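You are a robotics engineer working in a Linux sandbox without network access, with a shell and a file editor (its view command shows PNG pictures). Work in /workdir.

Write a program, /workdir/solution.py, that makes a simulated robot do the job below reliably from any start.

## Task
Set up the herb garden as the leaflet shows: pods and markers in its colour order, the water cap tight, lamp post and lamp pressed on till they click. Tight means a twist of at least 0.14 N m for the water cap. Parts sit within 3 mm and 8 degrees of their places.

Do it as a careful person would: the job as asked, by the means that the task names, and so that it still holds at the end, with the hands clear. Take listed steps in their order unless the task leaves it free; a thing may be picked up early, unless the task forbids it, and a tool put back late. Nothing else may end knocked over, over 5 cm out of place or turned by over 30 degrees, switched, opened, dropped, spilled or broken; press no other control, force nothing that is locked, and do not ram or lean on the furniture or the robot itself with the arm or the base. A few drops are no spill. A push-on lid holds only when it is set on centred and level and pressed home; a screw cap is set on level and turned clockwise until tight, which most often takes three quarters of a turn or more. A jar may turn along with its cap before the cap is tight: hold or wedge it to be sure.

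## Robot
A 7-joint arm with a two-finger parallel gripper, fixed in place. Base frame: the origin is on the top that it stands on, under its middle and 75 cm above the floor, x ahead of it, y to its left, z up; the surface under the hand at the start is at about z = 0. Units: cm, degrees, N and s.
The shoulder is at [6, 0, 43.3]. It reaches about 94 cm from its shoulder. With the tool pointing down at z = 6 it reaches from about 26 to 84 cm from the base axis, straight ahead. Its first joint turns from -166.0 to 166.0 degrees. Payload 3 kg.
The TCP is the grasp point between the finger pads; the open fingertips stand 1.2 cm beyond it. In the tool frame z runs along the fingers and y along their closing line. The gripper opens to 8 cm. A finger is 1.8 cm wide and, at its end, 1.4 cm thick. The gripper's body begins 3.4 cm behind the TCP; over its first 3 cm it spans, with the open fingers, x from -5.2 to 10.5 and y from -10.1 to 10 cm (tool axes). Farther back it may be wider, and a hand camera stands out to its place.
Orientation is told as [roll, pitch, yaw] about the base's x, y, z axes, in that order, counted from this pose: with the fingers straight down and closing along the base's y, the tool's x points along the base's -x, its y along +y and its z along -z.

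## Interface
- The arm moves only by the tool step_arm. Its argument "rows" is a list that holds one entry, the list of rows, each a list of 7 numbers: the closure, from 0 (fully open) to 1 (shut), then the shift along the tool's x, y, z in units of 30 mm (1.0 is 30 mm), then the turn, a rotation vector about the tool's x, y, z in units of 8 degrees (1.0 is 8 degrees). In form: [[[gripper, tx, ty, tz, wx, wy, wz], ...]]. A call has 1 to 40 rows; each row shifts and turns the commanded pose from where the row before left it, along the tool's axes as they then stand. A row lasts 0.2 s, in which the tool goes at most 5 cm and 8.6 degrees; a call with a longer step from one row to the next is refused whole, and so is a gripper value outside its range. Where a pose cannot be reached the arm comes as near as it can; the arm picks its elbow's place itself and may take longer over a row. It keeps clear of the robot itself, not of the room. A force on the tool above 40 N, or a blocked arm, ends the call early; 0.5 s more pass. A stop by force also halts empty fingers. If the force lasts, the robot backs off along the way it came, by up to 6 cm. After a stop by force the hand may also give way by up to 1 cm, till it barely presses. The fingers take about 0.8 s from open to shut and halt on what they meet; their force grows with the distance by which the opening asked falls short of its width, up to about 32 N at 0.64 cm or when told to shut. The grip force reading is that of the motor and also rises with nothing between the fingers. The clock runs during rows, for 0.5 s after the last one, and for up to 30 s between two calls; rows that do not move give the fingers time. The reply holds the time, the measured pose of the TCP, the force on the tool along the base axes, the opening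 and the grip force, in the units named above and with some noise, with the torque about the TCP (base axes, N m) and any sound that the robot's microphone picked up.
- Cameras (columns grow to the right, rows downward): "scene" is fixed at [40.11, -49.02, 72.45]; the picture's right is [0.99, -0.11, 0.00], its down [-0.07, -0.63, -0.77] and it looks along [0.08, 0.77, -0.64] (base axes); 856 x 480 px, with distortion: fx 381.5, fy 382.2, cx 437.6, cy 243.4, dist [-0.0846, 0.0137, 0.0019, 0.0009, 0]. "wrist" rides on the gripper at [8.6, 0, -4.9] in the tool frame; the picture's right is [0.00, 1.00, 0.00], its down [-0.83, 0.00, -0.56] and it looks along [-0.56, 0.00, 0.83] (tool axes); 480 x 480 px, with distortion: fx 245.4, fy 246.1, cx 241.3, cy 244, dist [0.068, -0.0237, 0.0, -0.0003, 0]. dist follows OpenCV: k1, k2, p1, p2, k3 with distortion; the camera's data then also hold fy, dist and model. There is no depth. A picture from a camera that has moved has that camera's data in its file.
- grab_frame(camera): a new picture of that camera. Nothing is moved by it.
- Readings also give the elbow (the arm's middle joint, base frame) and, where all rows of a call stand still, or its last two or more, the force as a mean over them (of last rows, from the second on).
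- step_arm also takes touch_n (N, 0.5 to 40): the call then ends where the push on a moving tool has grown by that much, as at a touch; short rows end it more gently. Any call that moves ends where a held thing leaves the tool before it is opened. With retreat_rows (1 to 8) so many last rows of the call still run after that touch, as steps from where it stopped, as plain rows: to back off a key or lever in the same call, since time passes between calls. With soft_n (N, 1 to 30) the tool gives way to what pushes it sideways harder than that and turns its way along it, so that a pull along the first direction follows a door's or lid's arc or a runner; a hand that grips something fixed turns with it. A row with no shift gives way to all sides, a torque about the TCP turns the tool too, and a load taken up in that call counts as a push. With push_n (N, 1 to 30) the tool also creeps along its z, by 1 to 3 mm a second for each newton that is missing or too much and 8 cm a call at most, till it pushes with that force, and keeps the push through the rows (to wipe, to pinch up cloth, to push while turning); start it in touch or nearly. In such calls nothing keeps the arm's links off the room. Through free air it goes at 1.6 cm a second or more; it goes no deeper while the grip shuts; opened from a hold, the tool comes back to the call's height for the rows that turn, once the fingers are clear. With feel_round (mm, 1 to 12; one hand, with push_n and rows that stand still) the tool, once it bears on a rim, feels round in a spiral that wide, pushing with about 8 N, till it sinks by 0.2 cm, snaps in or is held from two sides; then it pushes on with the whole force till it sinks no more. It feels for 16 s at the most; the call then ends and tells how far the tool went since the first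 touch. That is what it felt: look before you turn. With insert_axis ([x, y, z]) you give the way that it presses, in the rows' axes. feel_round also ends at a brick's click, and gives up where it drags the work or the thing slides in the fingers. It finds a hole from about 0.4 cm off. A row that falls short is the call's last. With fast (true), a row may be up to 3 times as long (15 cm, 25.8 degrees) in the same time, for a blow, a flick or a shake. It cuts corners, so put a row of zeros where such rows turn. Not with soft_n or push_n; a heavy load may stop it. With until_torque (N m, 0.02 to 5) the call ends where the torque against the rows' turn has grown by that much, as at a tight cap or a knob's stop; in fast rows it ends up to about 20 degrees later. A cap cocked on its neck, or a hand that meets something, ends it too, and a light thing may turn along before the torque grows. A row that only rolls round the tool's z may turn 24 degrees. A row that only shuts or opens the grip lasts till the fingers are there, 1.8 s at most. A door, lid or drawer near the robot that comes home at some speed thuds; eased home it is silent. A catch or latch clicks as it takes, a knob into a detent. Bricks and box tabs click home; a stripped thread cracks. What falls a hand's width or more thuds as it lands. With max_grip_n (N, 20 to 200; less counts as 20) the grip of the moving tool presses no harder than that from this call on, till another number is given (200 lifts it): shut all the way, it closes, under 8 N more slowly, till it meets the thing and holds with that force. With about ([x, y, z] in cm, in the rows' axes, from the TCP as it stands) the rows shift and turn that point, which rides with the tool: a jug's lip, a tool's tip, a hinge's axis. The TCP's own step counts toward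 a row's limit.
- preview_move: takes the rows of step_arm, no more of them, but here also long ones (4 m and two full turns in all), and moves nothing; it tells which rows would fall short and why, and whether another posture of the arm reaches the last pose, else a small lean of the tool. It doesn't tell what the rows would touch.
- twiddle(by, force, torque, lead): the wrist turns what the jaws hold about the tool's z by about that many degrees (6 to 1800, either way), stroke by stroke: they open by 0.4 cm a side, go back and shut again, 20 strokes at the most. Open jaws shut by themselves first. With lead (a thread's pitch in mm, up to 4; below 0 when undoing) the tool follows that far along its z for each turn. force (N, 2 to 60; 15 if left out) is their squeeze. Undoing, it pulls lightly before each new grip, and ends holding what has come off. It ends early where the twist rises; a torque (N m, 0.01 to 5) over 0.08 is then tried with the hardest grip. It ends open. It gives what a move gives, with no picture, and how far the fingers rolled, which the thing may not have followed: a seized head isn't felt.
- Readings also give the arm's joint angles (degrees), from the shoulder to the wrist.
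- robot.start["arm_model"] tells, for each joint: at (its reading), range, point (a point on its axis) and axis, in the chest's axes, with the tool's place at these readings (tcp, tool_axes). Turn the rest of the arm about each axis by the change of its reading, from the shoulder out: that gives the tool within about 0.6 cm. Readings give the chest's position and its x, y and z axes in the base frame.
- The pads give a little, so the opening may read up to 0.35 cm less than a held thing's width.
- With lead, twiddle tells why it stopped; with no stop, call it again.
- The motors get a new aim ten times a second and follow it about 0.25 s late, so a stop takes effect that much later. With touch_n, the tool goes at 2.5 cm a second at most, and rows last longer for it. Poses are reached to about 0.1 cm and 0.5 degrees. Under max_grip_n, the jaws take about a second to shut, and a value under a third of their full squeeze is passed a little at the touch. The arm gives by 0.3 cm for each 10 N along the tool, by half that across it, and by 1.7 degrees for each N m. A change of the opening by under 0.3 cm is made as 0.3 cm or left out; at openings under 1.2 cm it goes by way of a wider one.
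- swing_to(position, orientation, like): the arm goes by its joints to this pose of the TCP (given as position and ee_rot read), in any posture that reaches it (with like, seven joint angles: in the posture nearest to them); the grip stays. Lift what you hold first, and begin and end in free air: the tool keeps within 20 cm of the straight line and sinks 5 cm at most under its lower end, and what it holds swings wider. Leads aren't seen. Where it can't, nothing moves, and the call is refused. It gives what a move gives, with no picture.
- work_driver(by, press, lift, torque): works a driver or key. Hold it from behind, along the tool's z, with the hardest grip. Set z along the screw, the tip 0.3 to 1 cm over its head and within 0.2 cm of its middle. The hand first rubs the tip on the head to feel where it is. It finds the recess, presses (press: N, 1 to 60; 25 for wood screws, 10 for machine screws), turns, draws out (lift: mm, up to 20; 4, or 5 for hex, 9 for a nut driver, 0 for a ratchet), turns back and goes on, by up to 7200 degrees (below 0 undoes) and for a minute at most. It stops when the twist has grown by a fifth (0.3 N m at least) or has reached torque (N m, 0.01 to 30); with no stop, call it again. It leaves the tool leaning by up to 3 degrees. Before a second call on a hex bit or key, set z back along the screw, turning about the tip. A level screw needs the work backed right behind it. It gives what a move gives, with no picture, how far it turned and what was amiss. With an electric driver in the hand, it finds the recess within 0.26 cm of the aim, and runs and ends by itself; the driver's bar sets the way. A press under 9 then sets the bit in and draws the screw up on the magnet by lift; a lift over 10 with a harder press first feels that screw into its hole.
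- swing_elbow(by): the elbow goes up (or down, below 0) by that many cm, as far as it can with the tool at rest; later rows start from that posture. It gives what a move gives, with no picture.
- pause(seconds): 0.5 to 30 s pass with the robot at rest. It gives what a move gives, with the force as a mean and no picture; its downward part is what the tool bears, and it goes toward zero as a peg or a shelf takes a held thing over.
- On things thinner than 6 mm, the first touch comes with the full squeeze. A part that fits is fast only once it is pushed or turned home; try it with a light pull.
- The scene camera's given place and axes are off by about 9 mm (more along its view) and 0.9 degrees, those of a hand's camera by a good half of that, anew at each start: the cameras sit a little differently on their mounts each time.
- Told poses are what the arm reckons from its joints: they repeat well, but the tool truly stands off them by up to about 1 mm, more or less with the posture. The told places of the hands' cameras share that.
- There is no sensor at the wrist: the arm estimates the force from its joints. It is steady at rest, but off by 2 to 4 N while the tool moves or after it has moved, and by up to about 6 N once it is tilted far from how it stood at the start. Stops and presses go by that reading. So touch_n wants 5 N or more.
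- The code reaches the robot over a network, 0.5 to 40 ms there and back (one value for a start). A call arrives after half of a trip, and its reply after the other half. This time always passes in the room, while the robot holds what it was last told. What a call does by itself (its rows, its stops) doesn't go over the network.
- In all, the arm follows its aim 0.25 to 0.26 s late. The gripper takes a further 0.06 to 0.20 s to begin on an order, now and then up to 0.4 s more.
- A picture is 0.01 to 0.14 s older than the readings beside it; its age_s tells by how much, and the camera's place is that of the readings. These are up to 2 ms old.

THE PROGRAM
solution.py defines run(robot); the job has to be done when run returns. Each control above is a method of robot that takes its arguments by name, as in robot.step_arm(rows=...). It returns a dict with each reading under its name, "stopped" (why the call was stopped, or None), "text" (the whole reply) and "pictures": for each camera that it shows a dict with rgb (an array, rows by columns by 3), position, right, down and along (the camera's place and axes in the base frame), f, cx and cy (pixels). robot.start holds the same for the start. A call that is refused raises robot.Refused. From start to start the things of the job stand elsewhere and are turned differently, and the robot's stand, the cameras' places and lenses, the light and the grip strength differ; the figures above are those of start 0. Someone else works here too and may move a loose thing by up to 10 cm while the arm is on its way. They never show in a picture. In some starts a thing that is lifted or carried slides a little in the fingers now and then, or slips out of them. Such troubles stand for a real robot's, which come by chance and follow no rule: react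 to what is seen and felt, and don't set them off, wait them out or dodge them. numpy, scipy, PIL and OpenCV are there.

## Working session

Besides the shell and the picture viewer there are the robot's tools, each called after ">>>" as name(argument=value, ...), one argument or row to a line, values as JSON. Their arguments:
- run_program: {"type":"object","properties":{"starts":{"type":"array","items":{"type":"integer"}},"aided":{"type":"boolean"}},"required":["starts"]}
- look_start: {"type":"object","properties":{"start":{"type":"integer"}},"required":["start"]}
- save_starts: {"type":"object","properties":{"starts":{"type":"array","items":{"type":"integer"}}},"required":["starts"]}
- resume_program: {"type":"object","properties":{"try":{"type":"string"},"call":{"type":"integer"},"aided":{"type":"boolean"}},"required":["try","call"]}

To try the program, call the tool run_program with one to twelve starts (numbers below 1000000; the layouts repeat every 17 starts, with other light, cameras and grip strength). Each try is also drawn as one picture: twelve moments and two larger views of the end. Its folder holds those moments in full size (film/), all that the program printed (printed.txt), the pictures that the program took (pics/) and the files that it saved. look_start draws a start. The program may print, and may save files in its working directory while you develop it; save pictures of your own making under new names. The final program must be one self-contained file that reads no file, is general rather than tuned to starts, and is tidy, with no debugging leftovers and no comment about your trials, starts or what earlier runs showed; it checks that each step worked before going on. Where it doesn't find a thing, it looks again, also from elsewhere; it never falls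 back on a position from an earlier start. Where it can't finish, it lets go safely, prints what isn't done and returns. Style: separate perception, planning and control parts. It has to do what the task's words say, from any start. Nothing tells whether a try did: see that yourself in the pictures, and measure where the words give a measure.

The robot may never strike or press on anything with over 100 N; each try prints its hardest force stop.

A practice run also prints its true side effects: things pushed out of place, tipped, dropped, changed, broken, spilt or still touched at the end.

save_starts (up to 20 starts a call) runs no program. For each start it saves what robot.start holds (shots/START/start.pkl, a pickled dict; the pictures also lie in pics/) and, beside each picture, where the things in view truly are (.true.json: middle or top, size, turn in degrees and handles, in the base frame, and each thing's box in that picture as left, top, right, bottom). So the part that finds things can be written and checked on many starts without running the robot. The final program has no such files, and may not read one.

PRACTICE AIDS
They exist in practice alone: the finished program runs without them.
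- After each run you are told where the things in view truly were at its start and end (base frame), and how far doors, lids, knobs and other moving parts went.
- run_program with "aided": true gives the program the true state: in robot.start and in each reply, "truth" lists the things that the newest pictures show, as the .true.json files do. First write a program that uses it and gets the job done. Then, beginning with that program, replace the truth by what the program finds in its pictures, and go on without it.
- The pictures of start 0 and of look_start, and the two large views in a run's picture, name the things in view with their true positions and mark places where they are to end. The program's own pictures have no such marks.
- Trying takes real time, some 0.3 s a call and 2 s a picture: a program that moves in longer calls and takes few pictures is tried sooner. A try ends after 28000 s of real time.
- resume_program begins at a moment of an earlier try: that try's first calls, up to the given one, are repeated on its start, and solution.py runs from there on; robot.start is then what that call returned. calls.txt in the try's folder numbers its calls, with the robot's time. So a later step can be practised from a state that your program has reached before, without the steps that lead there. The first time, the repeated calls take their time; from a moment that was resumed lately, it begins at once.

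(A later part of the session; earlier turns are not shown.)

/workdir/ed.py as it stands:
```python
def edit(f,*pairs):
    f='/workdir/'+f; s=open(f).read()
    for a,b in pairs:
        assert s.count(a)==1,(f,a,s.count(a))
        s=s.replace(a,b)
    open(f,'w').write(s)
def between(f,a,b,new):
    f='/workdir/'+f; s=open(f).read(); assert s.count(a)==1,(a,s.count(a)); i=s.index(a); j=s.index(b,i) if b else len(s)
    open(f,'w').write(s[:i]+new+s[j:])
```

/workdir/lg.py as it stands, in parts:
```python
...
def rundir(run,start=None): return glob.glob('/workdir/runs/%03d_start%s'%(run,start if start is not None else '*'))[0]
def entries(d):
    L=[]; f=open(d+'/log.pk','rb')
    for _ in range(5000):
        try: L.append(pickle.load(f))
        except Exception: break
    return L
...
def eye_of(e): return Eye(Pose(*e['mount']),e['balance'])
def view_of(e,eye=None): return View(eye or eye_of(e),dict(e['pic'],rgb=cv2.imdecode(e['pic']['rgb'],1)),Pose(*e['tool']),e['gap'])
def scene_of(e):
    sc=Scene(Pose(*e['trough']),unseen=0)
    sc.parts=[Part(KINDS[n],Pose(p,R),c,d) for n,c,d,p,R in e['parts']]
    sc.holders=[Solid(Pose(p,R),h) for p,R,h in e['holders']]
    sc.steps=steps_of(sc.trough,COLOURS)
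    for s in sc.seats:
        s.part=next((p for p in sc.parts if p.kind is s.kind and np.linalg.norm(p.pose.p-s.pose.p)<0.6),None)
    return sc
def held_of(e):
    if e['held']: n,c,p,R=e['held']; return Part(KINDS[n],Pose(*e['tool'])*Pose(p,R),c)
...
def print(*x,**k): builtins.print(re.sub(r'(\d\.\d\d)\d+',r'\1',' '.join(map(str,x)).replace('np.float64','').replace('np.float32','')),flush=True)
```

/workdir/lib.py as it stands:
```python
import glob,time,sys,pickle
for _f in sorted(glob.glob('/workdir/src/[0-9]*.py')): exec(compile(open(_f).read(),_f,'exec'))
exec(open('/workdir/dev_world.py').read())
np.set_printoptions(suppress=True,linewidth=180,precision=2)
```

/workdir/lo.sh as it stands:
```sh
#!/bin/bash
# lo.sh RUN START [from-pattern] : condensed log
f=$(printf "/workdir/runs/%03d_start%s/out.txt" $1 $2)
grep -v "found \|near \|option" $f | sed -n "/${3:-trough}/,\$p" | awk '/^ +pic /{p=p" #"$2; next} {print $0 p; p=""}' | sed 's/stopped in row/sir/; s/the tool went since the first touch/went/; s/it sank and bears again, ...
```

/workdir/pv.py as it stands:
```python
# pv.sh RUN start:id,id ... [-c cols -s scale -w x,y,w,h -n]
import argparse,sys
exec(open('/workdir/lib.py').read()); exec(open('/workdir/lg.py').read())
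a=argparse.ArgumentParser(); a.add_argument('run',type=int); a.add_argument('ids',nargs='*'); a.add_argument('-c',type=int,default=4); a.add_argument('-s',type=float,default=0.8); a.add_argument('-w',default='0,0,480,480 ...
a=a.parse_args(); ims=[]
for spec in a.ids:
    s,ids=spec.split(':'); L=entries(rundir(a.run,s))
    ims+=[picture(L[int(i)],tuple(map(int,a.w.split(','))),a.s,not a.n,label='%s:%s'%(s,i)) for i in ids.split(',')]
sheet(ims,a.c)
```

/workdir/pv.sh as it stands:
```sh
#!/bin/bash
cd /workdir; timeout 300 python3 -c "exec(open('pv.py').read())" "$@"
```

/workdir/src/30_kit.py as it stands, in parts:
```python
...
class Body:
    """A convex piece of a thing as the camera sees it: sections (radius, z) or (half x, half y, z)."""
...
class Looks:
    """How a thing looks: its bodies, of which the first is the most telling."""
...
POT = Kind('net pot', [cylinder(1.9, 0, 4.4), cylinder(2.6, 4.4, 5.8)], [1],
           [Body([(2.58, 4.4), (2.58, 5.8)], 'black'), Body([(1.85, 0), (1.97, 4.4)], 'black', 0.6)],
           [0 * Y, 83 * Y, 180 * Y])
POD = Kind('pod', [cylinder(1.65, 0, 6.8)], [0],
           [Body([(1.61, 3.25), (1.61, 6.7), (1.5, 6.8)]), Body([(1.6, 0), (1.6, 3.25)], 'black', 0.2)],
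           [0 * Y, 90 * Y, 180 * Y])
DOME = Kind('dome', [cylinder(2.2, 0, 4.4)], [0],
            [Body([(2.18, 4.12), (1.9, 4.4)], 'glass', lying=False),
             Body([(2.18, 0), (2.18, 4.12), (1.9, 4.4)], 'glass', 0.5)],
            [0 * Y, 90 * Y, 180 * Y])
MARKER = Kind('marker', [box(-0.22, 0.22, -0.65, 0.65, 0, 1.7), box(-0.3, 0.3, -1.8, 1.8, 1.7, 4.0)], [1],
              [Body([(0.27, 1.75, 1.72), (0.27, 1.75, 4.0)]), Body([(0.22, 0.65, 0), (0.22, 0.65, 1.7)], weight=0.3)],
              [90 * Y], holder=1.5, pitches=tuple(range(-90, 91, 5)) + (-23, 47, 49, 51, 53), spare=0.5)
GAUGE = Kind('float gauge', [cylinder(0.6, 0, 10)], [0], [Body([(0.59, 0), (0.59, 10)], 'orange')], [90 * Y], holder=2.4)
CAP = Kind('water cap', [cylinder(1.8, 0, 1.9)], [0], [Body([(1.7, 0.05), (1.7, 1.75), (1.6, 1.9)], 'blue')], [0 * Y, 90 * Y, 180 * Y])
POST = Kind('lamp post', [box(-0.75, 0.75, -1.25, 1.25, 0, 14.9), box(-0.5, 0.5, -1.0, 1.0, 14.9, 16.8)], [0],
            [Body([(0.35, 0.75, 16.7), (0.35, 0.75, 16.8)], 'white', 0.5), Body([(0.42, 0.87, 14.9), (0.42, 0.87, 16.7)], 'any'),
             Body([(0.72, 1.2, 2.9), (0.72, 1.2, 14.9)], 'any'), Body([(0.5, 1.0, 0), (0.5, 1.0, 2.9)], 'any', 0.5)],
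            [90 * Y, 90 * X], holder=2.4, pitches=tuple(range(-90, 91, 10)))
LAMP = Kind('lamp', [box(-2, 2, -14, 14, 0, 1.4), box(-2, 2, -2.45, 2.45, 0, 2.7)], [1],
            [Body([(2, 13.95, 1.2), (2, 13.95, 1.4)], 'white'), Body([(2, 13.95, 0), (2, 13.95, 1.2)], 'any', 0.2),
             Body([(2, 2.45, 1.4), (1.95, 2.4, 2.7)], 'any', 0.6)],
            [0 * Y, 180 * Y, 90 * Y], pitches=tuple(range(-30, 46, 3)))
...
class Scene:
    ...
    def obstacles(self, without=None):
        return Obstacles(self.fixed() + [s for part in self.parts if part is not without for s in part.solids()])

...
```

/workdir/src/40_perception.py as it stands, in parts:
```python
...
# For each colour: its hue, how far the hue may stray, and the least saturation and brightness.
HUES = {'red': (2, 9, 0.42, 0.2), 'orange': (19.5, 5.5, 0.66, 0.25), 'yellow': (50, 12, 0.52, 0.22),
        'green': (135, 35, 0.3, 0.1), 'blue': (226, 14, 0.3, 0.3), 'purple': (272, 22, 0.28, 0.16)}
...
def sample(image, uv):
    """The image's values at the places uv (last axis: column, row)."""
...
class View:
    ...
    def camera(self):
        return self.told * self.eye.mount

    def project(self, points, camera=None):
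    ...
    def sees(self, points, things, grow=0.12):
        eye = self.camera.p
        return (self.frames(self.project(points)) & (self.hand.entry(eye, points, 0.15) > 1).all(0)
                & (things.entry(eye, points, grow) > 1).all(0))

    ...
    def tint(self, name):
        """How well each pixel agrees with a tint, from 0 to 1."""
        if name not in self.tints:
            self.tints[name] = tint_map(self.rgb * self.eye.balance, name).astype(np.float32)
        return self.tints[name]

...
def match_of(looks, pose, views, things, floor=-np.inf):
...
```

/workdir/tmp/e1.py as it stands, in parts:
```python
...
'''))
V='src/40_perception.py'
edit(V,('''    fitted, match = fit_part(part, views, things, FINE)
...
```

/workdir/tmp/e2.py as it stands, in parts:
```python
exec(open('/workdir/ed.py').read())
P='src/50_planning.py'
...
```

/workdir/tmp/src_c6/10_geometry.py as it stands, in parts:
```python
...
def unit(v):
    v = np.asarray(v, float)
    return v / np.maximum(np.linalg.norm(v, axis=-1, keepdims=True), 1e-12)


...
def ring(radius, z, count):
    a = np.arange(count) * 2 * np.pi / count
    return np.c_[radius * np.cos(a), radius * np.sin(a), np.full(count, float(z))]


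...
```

```bash
cd /workdir && ./lo.sh 25 37 | head -24; echo ...;  ./lo.sh 25 37 | grep -B9 -A12 "338 s: the"; echo =====42; ./lo.sh 25 42 | head -34
```

```text
 trough [36.17 15.68 8.8 ] [ 0. 0. -0.04] mount [-0.63 0.12 -0.12] [ 0.33 -0.36 0.02] Match(share=(0.96), visible=(1123.0), views=11)
 track [ 0. -0.] -0.04 0.97 1123
 missing []
 == 19 s (real 136) yellow marker [ 18. -10.77 3.4 ] station score -3.8 width 3.60
 access p=[ 17.79 -10.77 5.78] yaw -180 pitch -10 roll 0 leg [0. 0. 5.5] [-26. 18. 3. 162. 152. -10. 5.]
 access p=[33.96 1.24 12.83] yaw 15 pitch -10 roll 0 leg [2.4 0.1 4.8] [ -41. 10. 49. 150. 154. -15. -163.]
 locate yellow marker [ 0.01 -0.01 -0. ] [0. 0. 0.23] 0.91 38 / 0.91 38 #11
 locate yellow marker [-0.01 -0. 0. ] [ 0. 0. -0.17] 0.94 93 / 0.92 55 #12
 65.9 [ 17.84 -10.96 6.14] F [1.4, -0.6, 2.6] gap 4.11 ['sir 10: TOUCH']
 dipped 0.26 -0.18 of -0.92 [ 1.4 -0.6 2.6]
 nudged -0.11 -0.14 [-0.3 2. 1. ]
 68.2 [ 17.71 -11.33 6.13] F [-0.3, 2.6, 2.9] gap 4.15 ['sir 3: TOUCH']
 wedged -0.14 -0.29 [-0.3 2.6 2.9] ((0.65), (7.49))
68 s: the finger did not get in between the markers
 == 72 s (real 211) yellow marker [ 18. -10.78 3.4 ] station score -6.0 width 3.60
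 access p=[ 18. -10.78 5.99] yaw 5 pitch 5 roll 0 leg [ 1.8 -1.6 4.9] [ -23. 18. -25. 160. -150. -7. 98.]
 access p=[33.76 1.18 13.04] yaw -15 pitch 5 roll 0 leg [0. 2.8 4.6] [ 32. 16. -30. 144. -160. -29. -181.]
 locate yellow marker [-0.05 0.02 0. ] [ 0. 0. -0.67] 0.85 33 / 0.85 33 #13
 locate yellow marker [ 0. -0. 0.] [0. 0. 0.03] 0.87 33 / 0.00 0 #14
 108.5 [ 17.98 -10.96 6.09] F [-0.5, -1.0, 1.8] gap 4.11 ['sir 10: TOUCH']
 dipped 0.26 -0.17 of -0.65 [-0.5 -1. 1.8]
 nudged -0.17 -0.08 [-0.4 3.1 2.4]
 wedged -0.21 -0.56 [-0.4 3.1 2.3] ((0.50), (0.32))
 gripped 3.5 [-0.2 0.9 1.1]
...
 access p=[18.87 -0.74 5.78] yaw 1 pitch 51 roll 0 leg [ 2.5 -0.1 4.9] [-82. 47. 59. 158. -50. 73. 38.]
 access p=[34.32 0.73 12.83] yaw -30 pitch 51 roll 0 leg [0. 0. 5.4] [ 38. 18. -45. 144. 28. 77. -1.]
 locate purple marker [-0.03 0.14 0. ] [ 0. 0. -0.27] 0.87 25 / 0.87 25 #28
 locate purple marker [ 0. -0.03 0. ] [ 0. 0. -0.62] 0.86 68 / 0.83 43 #29
 335.1 [18.87 -0.81 6.09] F [0.1, -0.4, 1.4] gap 4.11 ['sir 9: TOUCH']
 dipped 0.26 -0.16 of -0.84 [ 0.1 -0.4 1.4]
 nudged -0.21 -0.16 [-0.2 -0.4 1.4]
 337.5 [18.9 -1.22 6.1 ] F [-0.3, -1.6, 1.2] gap 4.11 ['sir 4: TOUCH']
 wedged -0.19 -0.27 [-0.3 -1.6 1.2] ((0.65), (6.60))
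338 s: the finger did not get in between the markers
 == 341 s (real 704) purple marker [18.01 -0.64 3.4 ] station score -9.7 width 3.60
 access p=[18.63 -0.65 5.99] yaw -0 pitch 53 roll 0 leg [ 2.5 -0.1 4.9] [-78. 43. 57. 158. -45. 71. 35.]
 access p=[34.14 0.83 13.04] yaw -30 pitch 53 roll 0 leg [0. 0. 5.3] [ 35. 18. -43. 143. 27. 79. -1.]
 locate purple marker [ 0.01 -0.12 -0. ] [0. 0. 0.44] 0.86 25 / 0.86 25 #30
 locate purple marker [-0.01 -0.02 0. ] [ 0. 0. -0.64] 0.95 67 / 0.92 42 #31
 369.0 [18.56 -1. 6.24] F [-0.3, 0.6, 2.6] gap 4.11 ['sir 10: TOUCH']
 dipped 0.25 -0.21 of -0.85 [-0.3 0.6 2.6]
 nudged -0.11 -0.16 [1. 3. 3.]
 wedged -0.21 -0.85 [-0.6 -1. 0.7] ((0.46), (0.34))
 gripped 3.47 [-0.1 2.2 1.5]
 held: staying 0.86 slid 0.92 foot [-0.03 0.02 0.01] turn [-0.24 0.91 0.15] #32
 track [0.02 0.12] -0.20 0.97 122
=====42
 trough [36.26 20.56 8.8 ] [ 0. 0. -0.02] mount [-0.03 -0.05 0.87] [0.1 0.53 0. ] Match(share=(0.95), visible=(1124.0), views=10)
 track [ 0. -0.] -0.02 0.96 1124
 missing []
 == 20 s (real 145) red marker [18.07 9.13 3.4 ] station score -2.1 width 3.60
 access p=[18.48 9.13 5.36] yaw 0 pitch 35 roll 0 leg [2. 1.5 4.9] [-87. 82. 64. 164. -79. 85. 71.]
 access p=[34.21 5.86 12.41] yaw -30 pitch 35 roll 0 leg [0. 0. 5.3] [ 59. 4. -55. 156. 27. 56. 11.]
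 refused [-48.1 41. 72.3 149.3 -34.5 57.1 71.8] [-80.57 68.03 63.72 164.43 -72.48 70.93 68. ]
 locate red marker [-0.04 0.02 0. ] [ 0. 0. -0.39] 0.87 28 / 0.87 28 #11
 locate red marker [-0.01 -0.01 0. ] [0. 0. 0.23] 0.86 77 / 0.80 48 #12
 69.3 [18.47 9.32 6.24] F [-0.8, -2.4, -0.1] gap 4.1 ['sir 9: TOUCH']
 dipped 0.27 -0.15 of -1.39 [-0.8 -2.4 -0.1]
 nudged -0.21 -0.15 [-1.4 -2.9 0.1]
 wedged -0.17 -1.38 [-1.3 -5.7 3. ] ((0.43), (0.40))
 gripped 3.53 [-1.6 -3.3 0. ]
 held: staying 0.85 slid 0.89 foot [ 0.06 -0.08 0.03] turn [ 0.69 -0.28 -0.28] #13
 track [-0.04 -0.06] 0.00 0.98 132
 91.9 [34.05 5.9 12.46] F [-0.8, -1.6, -0.9] gap 3.53 ['sir 20: TOUCH']
 lowered 0.04 of 1.65
 == 97 s (real 254) red marker [33.82 6.01 10.45] seat score -0.6 width 3.60
 access p=[33.82 6.01 12.41] yaw -30 pitch -10 roll 0 leg [0. 0. 5.3] [ 20. 7. 8. 153. 147. -17. -91.]
 access p=[31.32 28.11 11.11] yaw 0 pitch -10 roll 0 leg [0. 0. 5.3] [ 52. 21. 6. 133. 152. -23. -97.]
 locate red marker [-0.15 0.07 -0.01] [-0.01 0. -7.9 ] 0.71 31 / 0.71 31 #14
 locate red marker [ 0.04 -0.01 -0.06] [-0. 0. -0.3] 0.79 78 / 0.79 47 #15
 gripped 3.55 [-1.7 -1.5 -0.3]
 118.5 [33.01 23.95 18.98] F [-0.1, -0.8, -1.3] gap 0.0 ['heard: thud', 'stopped: the held thing left the tool']
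118 s: the red marker slipped out of the fingers
 track [0.02 0.06] 0.00 0.96 756 #16 #17 #18
 missing []
 == 130 s (real 325) purple marker [18.09 4.18 3.4 ] station score -3.7 width 3.60
 access p=[18.72 4.18 5.78] yaw 1 pitch 49 roll 0 leg [2.3 0.8 4.9] [-90. 78. 64. 157. -66. 92. 59.]
 access p=[34.38 5.75 12.83] yaw -30 pitch 49 roll 0 leg [0. 0. 5.4] [ 38. 14. -38. 146. 30. 73. 5.]
 locate purple marker [-0.03 -0.08 0. ] [ 0. 0. -0.52] 0.88 31 / 0.88 31 #19
 locate purple marker [-0.01 0.01 0. ] [0. 0. 0.32] 0.83 73 / 0.72 42 #20
 169.8 [18.67 4.41 6.24] F [-0.7, -1.4, -0.5] gap 4.1 ['sir 9: TOUCH']
```

```bash
cd /workdir && ./pv.sh 25 35:47,48,49 37:52,54 73:54 -s 1 -c 3
```

```text
(no output)
```

View /workdir/tmp/m.png

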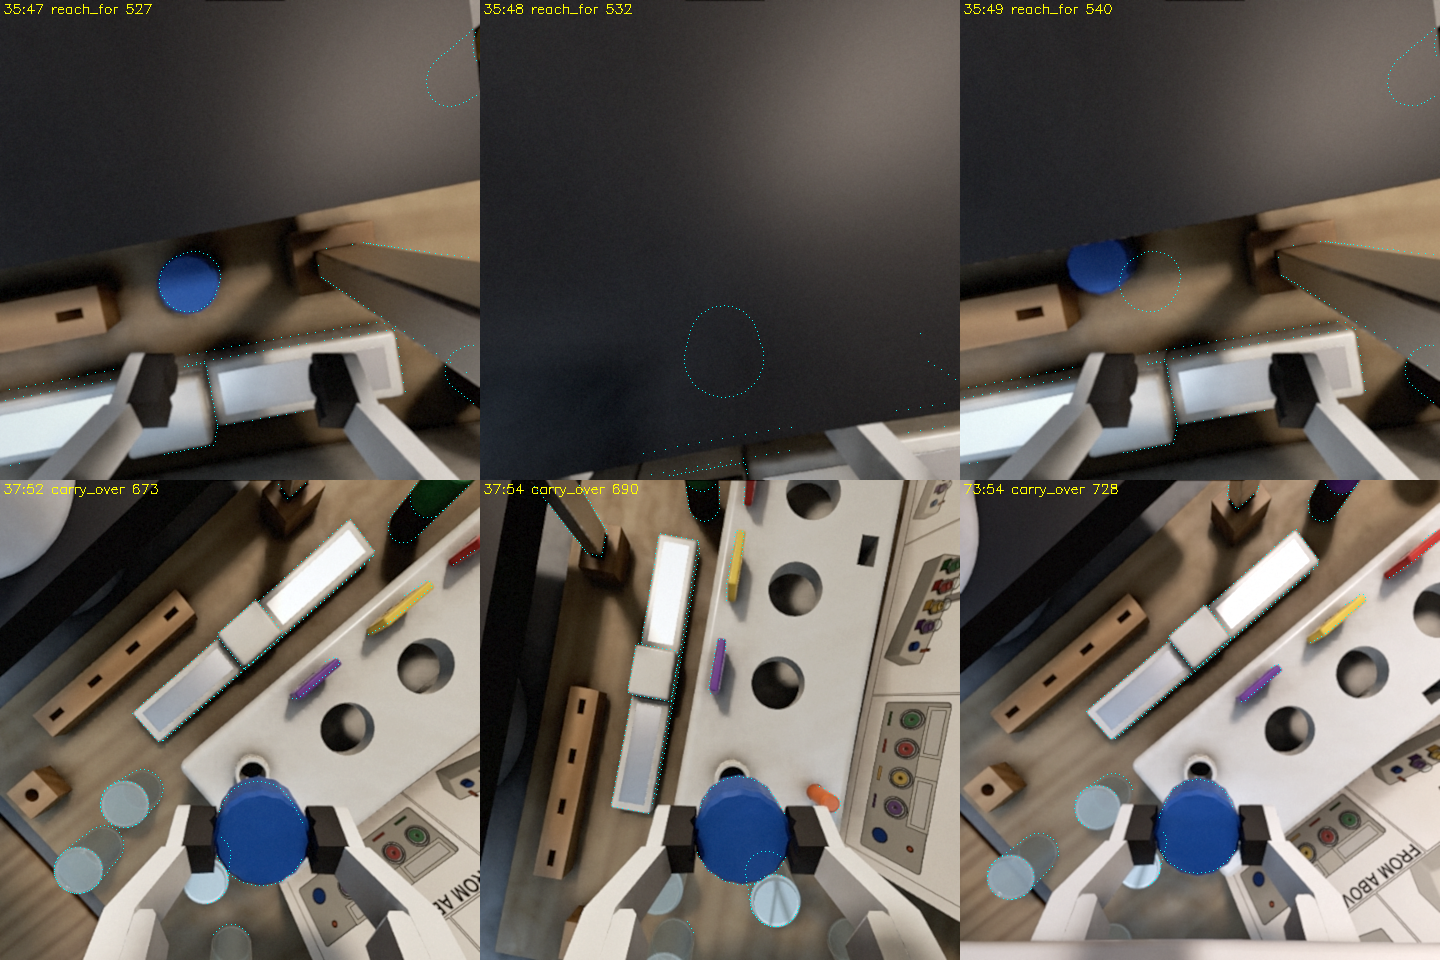

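```bash
cd /workdir && cat > tmp/c1.py <<'E'
exec(open('lib.py').read()); exec(open('lg.py').read())
# colours on marker faces / tops, pods, cap, gauge and wood
import collections
out=collections.defaultdict(list)
for d in sorted(glob.glob('runs/02[2345]_start*')):
    try: L=entries(d)
    except Exception: continue
    if len(L)<12: continue
    bal=L[-1]['balance']; sc0=scene_of(L[11])
    for e in L[:40]:
        if not e['trough'] : continue
        v=view_of(e,eye_of(L[11])); sc=scene_of(e) if e['parts'] else sc0
        hsv=cv2.cvtColor(v.rgb*bal,cv2.COLOR_RGB2HSV)
        for p in sc.parts:
            if p.colour!='red' or not p.standing: continue
            if p.kind is MARKER:
                if p.parked: continue
                pts={'mtop':[(0,y,4.01) for y in (-1,0,1)],'mface':[(s*0.31,y,3.7) for y in (-1,0,1) for s in(1,-1)]}
            else: pts={'ptop':[(x,y,6.81) for x in(-1,1) for y in(-.6,.6)],'pside':list(ring(1.67,5,8))}
            for k,P in pts.items():
                P=p.pose(P); ok=v.sees(P,sc.obstacles(),-0.02)
                if np.linalg.norm(P[0]-v.camera.p)>(20 if k=='mtop' else 30): continue
                if k=='mface' and abs(unit(v.camera.p-P[0])@p.pose.R[:,0])<0.4: continue
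                if ok.any(): out[k].append(np.median(sample(hsv,v.project(P[ok])),0) if 0 else sample(hsv,v.project(P[ok]))[0])
        P=sc.trough([(x,y,-7.6) for x in(-20,-9,9) for y in(-35,-24,24,35)]); ok=v.sees(P,sc.obstacles(),1.0)
        if ok.any(): out['wood']+=list(sample(hsv,v.project(P[ok])))
for k,a in out.items():
    a=np.array(a); a[:,0]=(a[:,0]+180)%360-180
    print(k,len(a)); print(np.percentile(a,[1,5,25,50,75,95,99],axis=0).T)
E
timeout 500 python3 -c "exec(open('tmp/c1.py').read())"; ./pv.sh 25 73:1,3,5,6,11,34,35,41 -n -s 0.8 -c 4
```

```text
ptop 92
[[0.35 0.88 1.49 1.93 2.16 2.61 2.93]
 [0.73 0.76 0.78 0.79 0.8  0.86 0.9 ]
 [0.3  0.37 0.65 0.69 0.74 0.77 0.8 ]]
pside 83
[[-60.41  -0.92   1.76   6.9   18.38  26.76  48.29]
 [  0.36   0.48   0.62   0.87   0.91   0.95   0.97]
 [  0.18   0.2    0.23   0.28   0.37   0.49   0.58]]
mface 21
[[-52.02   0.91   1.69   2.26   2.54   3.1    3.34]
 [  0.16   0.73   0.84   0.88   0.91   0.95   0.96]
 [  0.26   0.27   0.3    0.34   0.39   0.51   0.71]]
mtop 39
[[-27.39  -0.08   0.68   1.04   2.13   3.15   3.33]
 [  0.2    0.59   0.74   0.79   0.82   0.85   0.86]
 [  0.45   0.51   0.57   0.62   0.65   0.7    0.76]]
```

View /workdir/tmp/m.png

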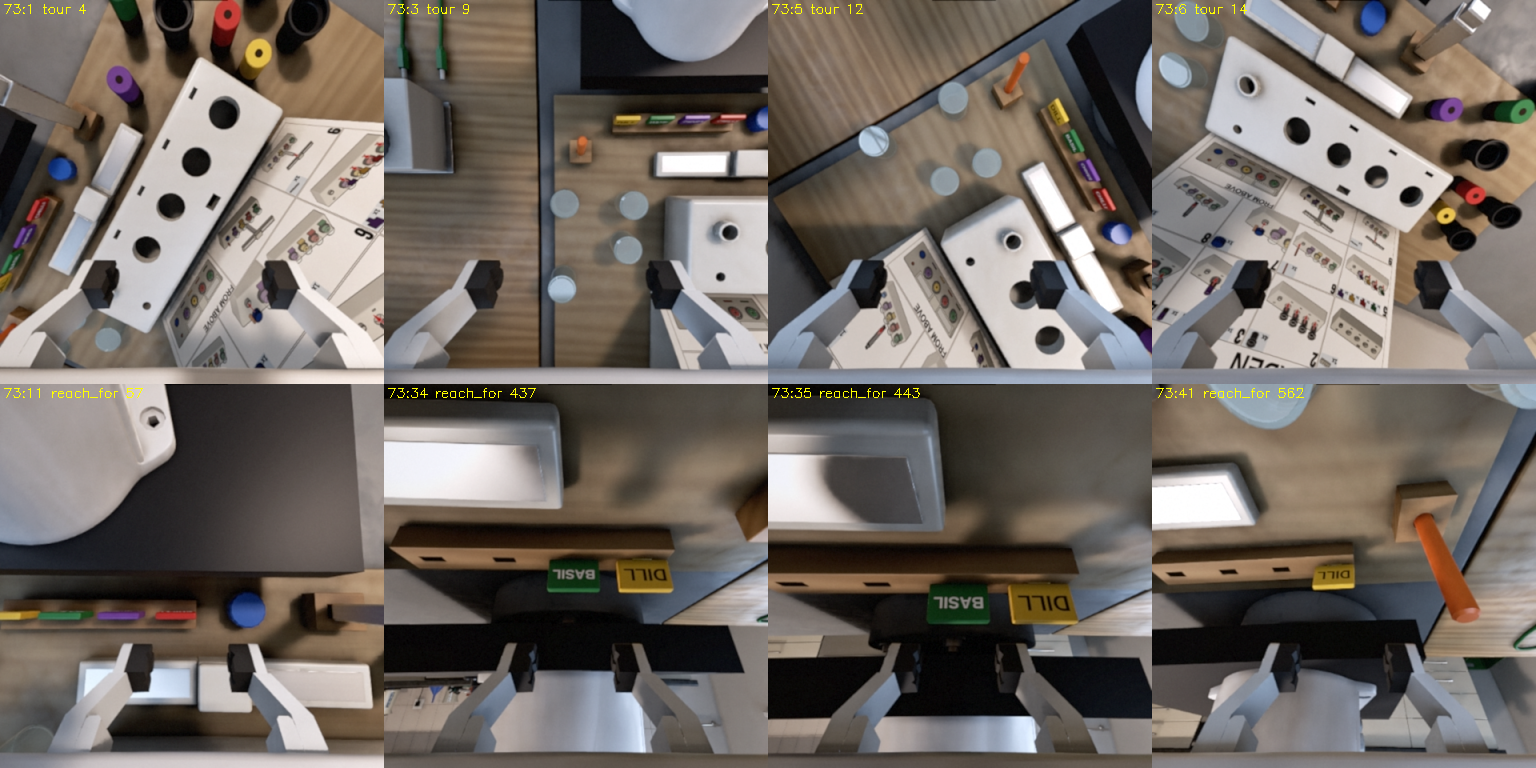

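```bash
cd /workdir && cat > tmp/c2.py <<'E'
exec(open('lib.py').read()); exec(open('lg.py').read())
for run,s,ids in ((25,73,(14,15,16,17,18)),(25,36,range(20,34)),(24,56,range(14,22)),(25,42,(14,15)),(25,35,range(18,32))):
    L=entries(rundir(run,s))
    for i in ids:
        if i>=len(L): continue
        e=L[i]; v=view_of(e); sc=scene_of(e)
        ps=[p for p in sc.parts if p.parked]
        if not ps or e['tag']!='reach_for': continue
        p=ps[0]; m=v.tint(p.colour); c=v.project(p.pose(3*Z)).astype(int)
        hsv=cv2.cvtColor(v.rgb*e['balance'],cv2.COLOR_RGB2HSV)
        col=hsv[max(c[1]-25,0):c[1]+40,c[0]-19]; 
        k=np.flatnonzero(col[:,1]>0.3)
        if len(k)>5 and i<ids[0]+12 and p.colour=='red': print(s,i,p.colour,'face',col[k[len(k)//3]],'top',col[k[-4]], 'white',hsv[c[1]-10,c[0]+45])
E
timeout 300 python3 -c "exec(open('tmp/c2.py').read())"; ./pv.sh 25 73:62,69,67,68,60,61 -s 1 -c 3
```

```text
73 14 red face [4.82 0.51 0.56] top [352.39   0.57   0.7 ] white [222.44   0.08   0.82]
73 15 red face [5.48 0.36 0.67] top [352.47   0.57   0.69] white [226.6    0.06   0.79]
73 16 red face [4.33 0.37 0.64] top [351.43   0.57   0.63] white [221.48   0.06   0.81]
73 17 red face [1.52 0.76 0.22] top [354.56   0.7    0.27] white [216.15   0.14   0.62]
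73 18 red face [6.49 0.35 0.6 ] top [352.81   0.59   0.62] white [223.64   0.08   0.78]
36 25 red face [5.15 0.55 0.55] top [353.51   0.59   0.72] white [217.54   0.09   0.86]
36 26 red face [2.8  0.89 0.49] top [352.11   0.51   0.68] white [1.99 0.87 0.52]
36 27 red face [6.5  0.31 0.62] top [352.81   0.58   0.66] white [222.65   0.06   0.71]
36 28 red face [3.7  0.88 0.51] top [6.23 0.44 0.49] white [2.66 0.84 0.56]
36 29 red face [8.7  0.36 0.59] top [351.69   0.57   0.67] white [220.04   0.07   0.77]
56 14 red face [4.1  0.68 0.47] top [353.55   0.59   0.66] white [216.05   0.08   0.75]
56 15 red face [6.87 0.41 0.56] top [350.58   0.51   0.7 ] white [216.47   0.07   0.78]
56 16 red face [2.08 0.67 0.32] top [346.47   0.49   0.59] white [216.51   0.1    0.83]
56 17 red face [358.87   0.61   0.42] top [2.46 0.62 0.69] white [210.77   0.07   0.8 ]
56 18 red face [357.74   0.66   0.36] top [4.59 0.44 0.8 ] white [217.72   0.06   0.74]
42 14 red face [4.96 0.76 0.46] top [351.13   0.58   0.66] white [223.17   0.09   0.73]
42 15 red face [2.48 0.91 0.46] top [349.7    0.52   0.62] white [233.22   0.06   0.69]
35 28 red face [4.5  0.61 0.5 ] top [351.97   0.58   0.66] white [213.9    0.05   0.76]
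35 29 red face [3.08 0.79 0.5 ] top [354.41   0.52   0.58] white [218.52   0.04   0.76]
```

View /workdir/tmp/m.png

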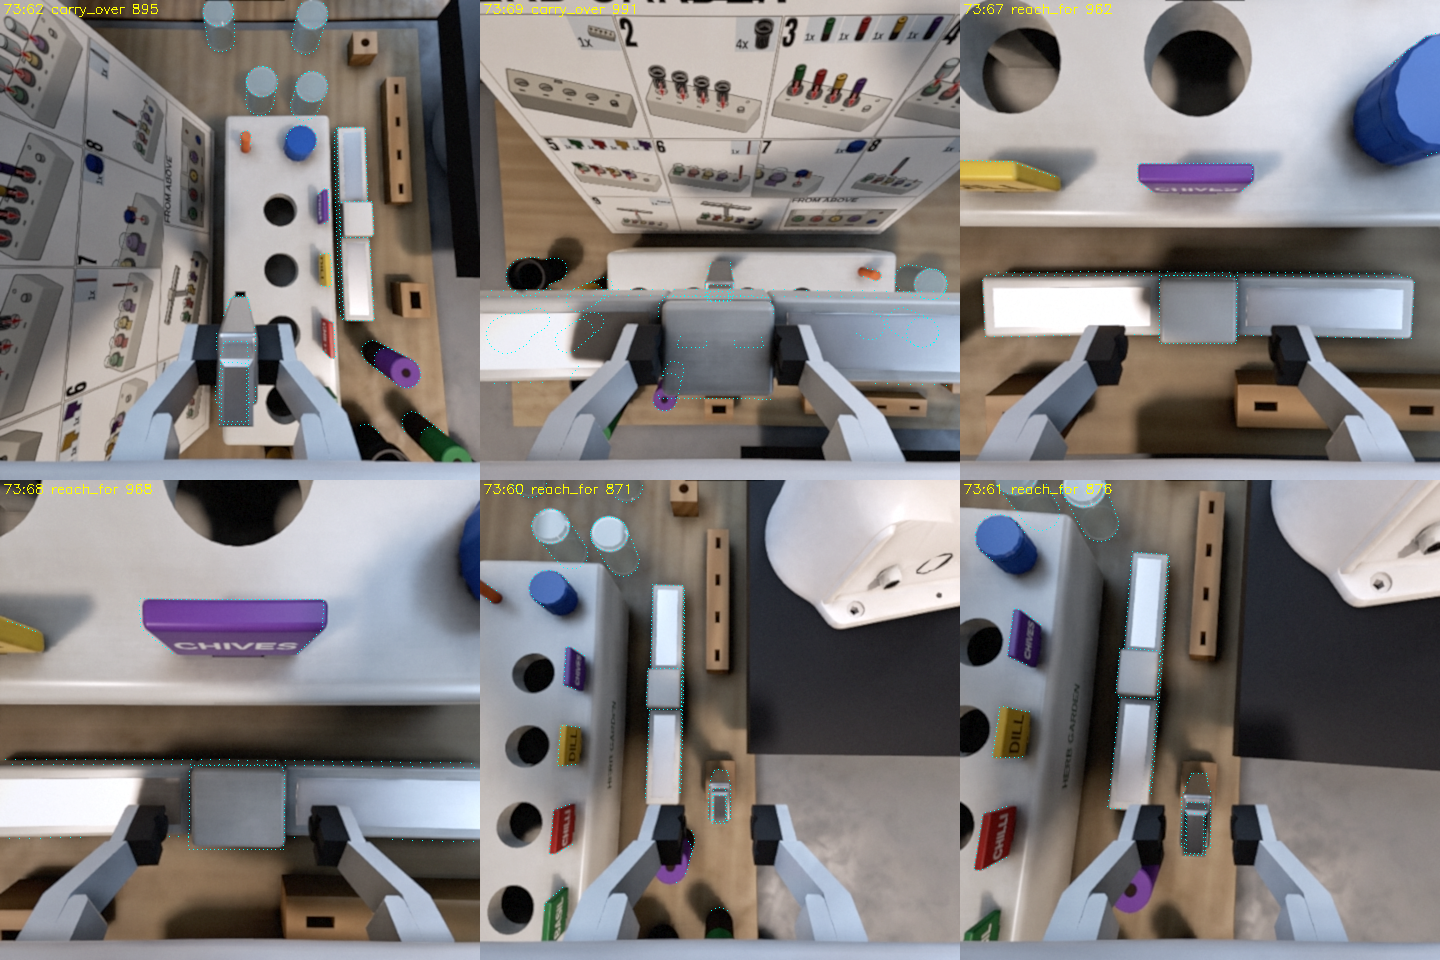

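```bash
cd /workdir && python3 - <<'E'
exec(open('/workdir/ed.py').read())
edit('src/40_perception.py',("'red': (2, 9, 0.42, 0.2)","'red': (356, 14.5, 0.42, 0.2)"))
E
cat > tmp/c3.py <<'E'
exec(open('lib.py').read()); exec(open('lg.py').read())
import collections
D=collections.defaultdict(list)
for d in sorted(glob.glob('runs/02[2345]_start*')):
    try: L=entries(d)
    except Exception: continue
    for a,e in zip(L,L[1:]):
        if e['held'] and not a['held'] and e['tag']=='carry_over':
            if e['held'][0]=='marker' and int(d[5:8])<25: continue
            D[e['held'][0]].append((d[5:],view_of(e),held_of(e),scene_of(e).obstacles()))
pickle.dump({k:[(n,v,(p.kind.name,p.colour,p.pose),o) for n,v,p,o in x] for k,x in D.items()},open('tmp/held.pkl','wb')) if 0 else 0
def score(kind,bodies):
    return np.array([match_of(Looks(bodies,p.colour),p.pose,[v],o).share for n,v,p,o in D[kind.name][:14]])
def tune(kind,make,x,steps=(0.06,0.03)):
    x=np.array(x,float); best=score(kind,make(*x)).mean(); print(kind.name,len(D[kind.name]),'before',score(kind,make(*x)))
    for st in steps:
        for _ in range(2):
            for i in range(len(x)):
                for s in (st,-st):
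                    for _ in range(4):
                        y=x.copy(); y[i]+=s; v=score(kind,make(*y)).mean()
                        if v<=best+1e-3: break
                        x,best=y,v
    print('   ',x,score(kind,make(*x)))
tune(CAP,lambda r,z0,z1,r2,z2:[Body([(r,z0),(r,z1),(r2,z2)],'blue')],[1.7,0.05,1.75,1.6,1.9])
tune(POT,lambda r,z0,z1,a,b:[Body([(r,z0),(r,z1)],'black'),Body([(a,0),(b,4.4)],'black',0.6)],[2.58,4.4,5.8,1.85,1.97])
tune(POD,lambda r,z0,z1,r2:[Body([(r,z0),(r,z1),(r2,z1+0.1)]),Body([(1.6,0),(1.6,3.25)],'black',0.2)],[1.61,3.25,6.7,1.5])
tune(DOME,lambda r,z1,r2,z2:[Body([(r,z1),(r2,z2)],'glass',lying=False),Body([(r,0),(r,z1),(r2,z2)],'glass',0.5)],[2.18,4.12,1.9,4.4])
tune(MARKER,lambda x,y,z0,z1:[Body([(x,y,z0),(x,y,z1)]),Body([(0.22,0.65,0),(0.22,0.65,1.7)],weight=0.3)],[0.27,1.75,1.72,4.0])
tune(GAUGE,lambda r,z:[Body([(r,0),(r,z)],'orange')],[0.59,10])
tune(POST,lambda a,b,c,d,e,f,t:[Body([(a,b,t-0.1),(a,b,t)],'white',0.5),Body([(c,d,14.9),(c,d,t-0.1)],'any'),Body([(e,f,2.9),(e,f,14.9)],'any'),Body([(0.5,1.0,0),(0.5,1.0,2.9)],'any',0.5)],[0.35,0.75,0.42,0.87,0.72,1.2,16.8])
tune(LAMP,lambda a,z,c,d,e,f,t:[Body([(a,13.95,z-0.2),(a,13.95,z)],'white'),Body([(a,13.95,0),(a,13.95,z-0.2)],'any',0.2),Body([(c,d,1.4),(e,f,t)],'any',0.6)],[2,1.4,2,2.45,1.95,2.4,2.7])
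E
timeout 550 python3 -c "exec(open('tmp/c3.py').read())"; ./pv.sh 25 73:69,68,67,62 -w 120,230,240,200 -s 3.1 -c 2
```

```text
water cap 4 before [0.51 0.44 0.32 0.53]
    [1.76 0.05 1.75 1.72 1.9 ] [0.87 0.21 0.3  0.9 ]
net pot 0 before []
    [2.58 4.4  5.8  1.85 1.97] []
pod 2 before [0.63 0.76]
    [1.61 3.28 6.67 1.5 ] [0.64 0.81]
dome 0 before []
    [2.18 4.12 1.9  4.4 ] []
marker 36 before [0.73 0.77 0.17 0.51 0.48 0.88 0.68 0.48 0.45 0.29 0.69 0.51 0.55 0.69]
    [0.27 1.75 1.66 4.  ] [0.74 0.7  0.18 0.69 0.48 0.85 0.68 0.57 0.39 0.3  0.87 0.47 0.6  0.64]
float gauge 4 before [0.75 0.78 0.83 0.53]
    [0.59 9.88] [0.81 0.83 0.91 0.52]
lamp post 2 before [0.62 0.53]
    [ 0.41  0.87  0.45  0.9   0.78  1.23 16.8 ] [0.71 0.6 ]
lamp 1 before [0.26]
    [1.91 1.43 1.88 2.45 2.01 2.46 2.64] [0.61]<string>:15: RuntimeWarning: Mean of empty slice.
numpy/_core/_methods.py:144: RuntimeWarning: invalid value encountered in scalar divide
  ret = ret.dtype.type(ret / rcount)
<string>:21: RuntimeWarning: Mean of empty slice.
```

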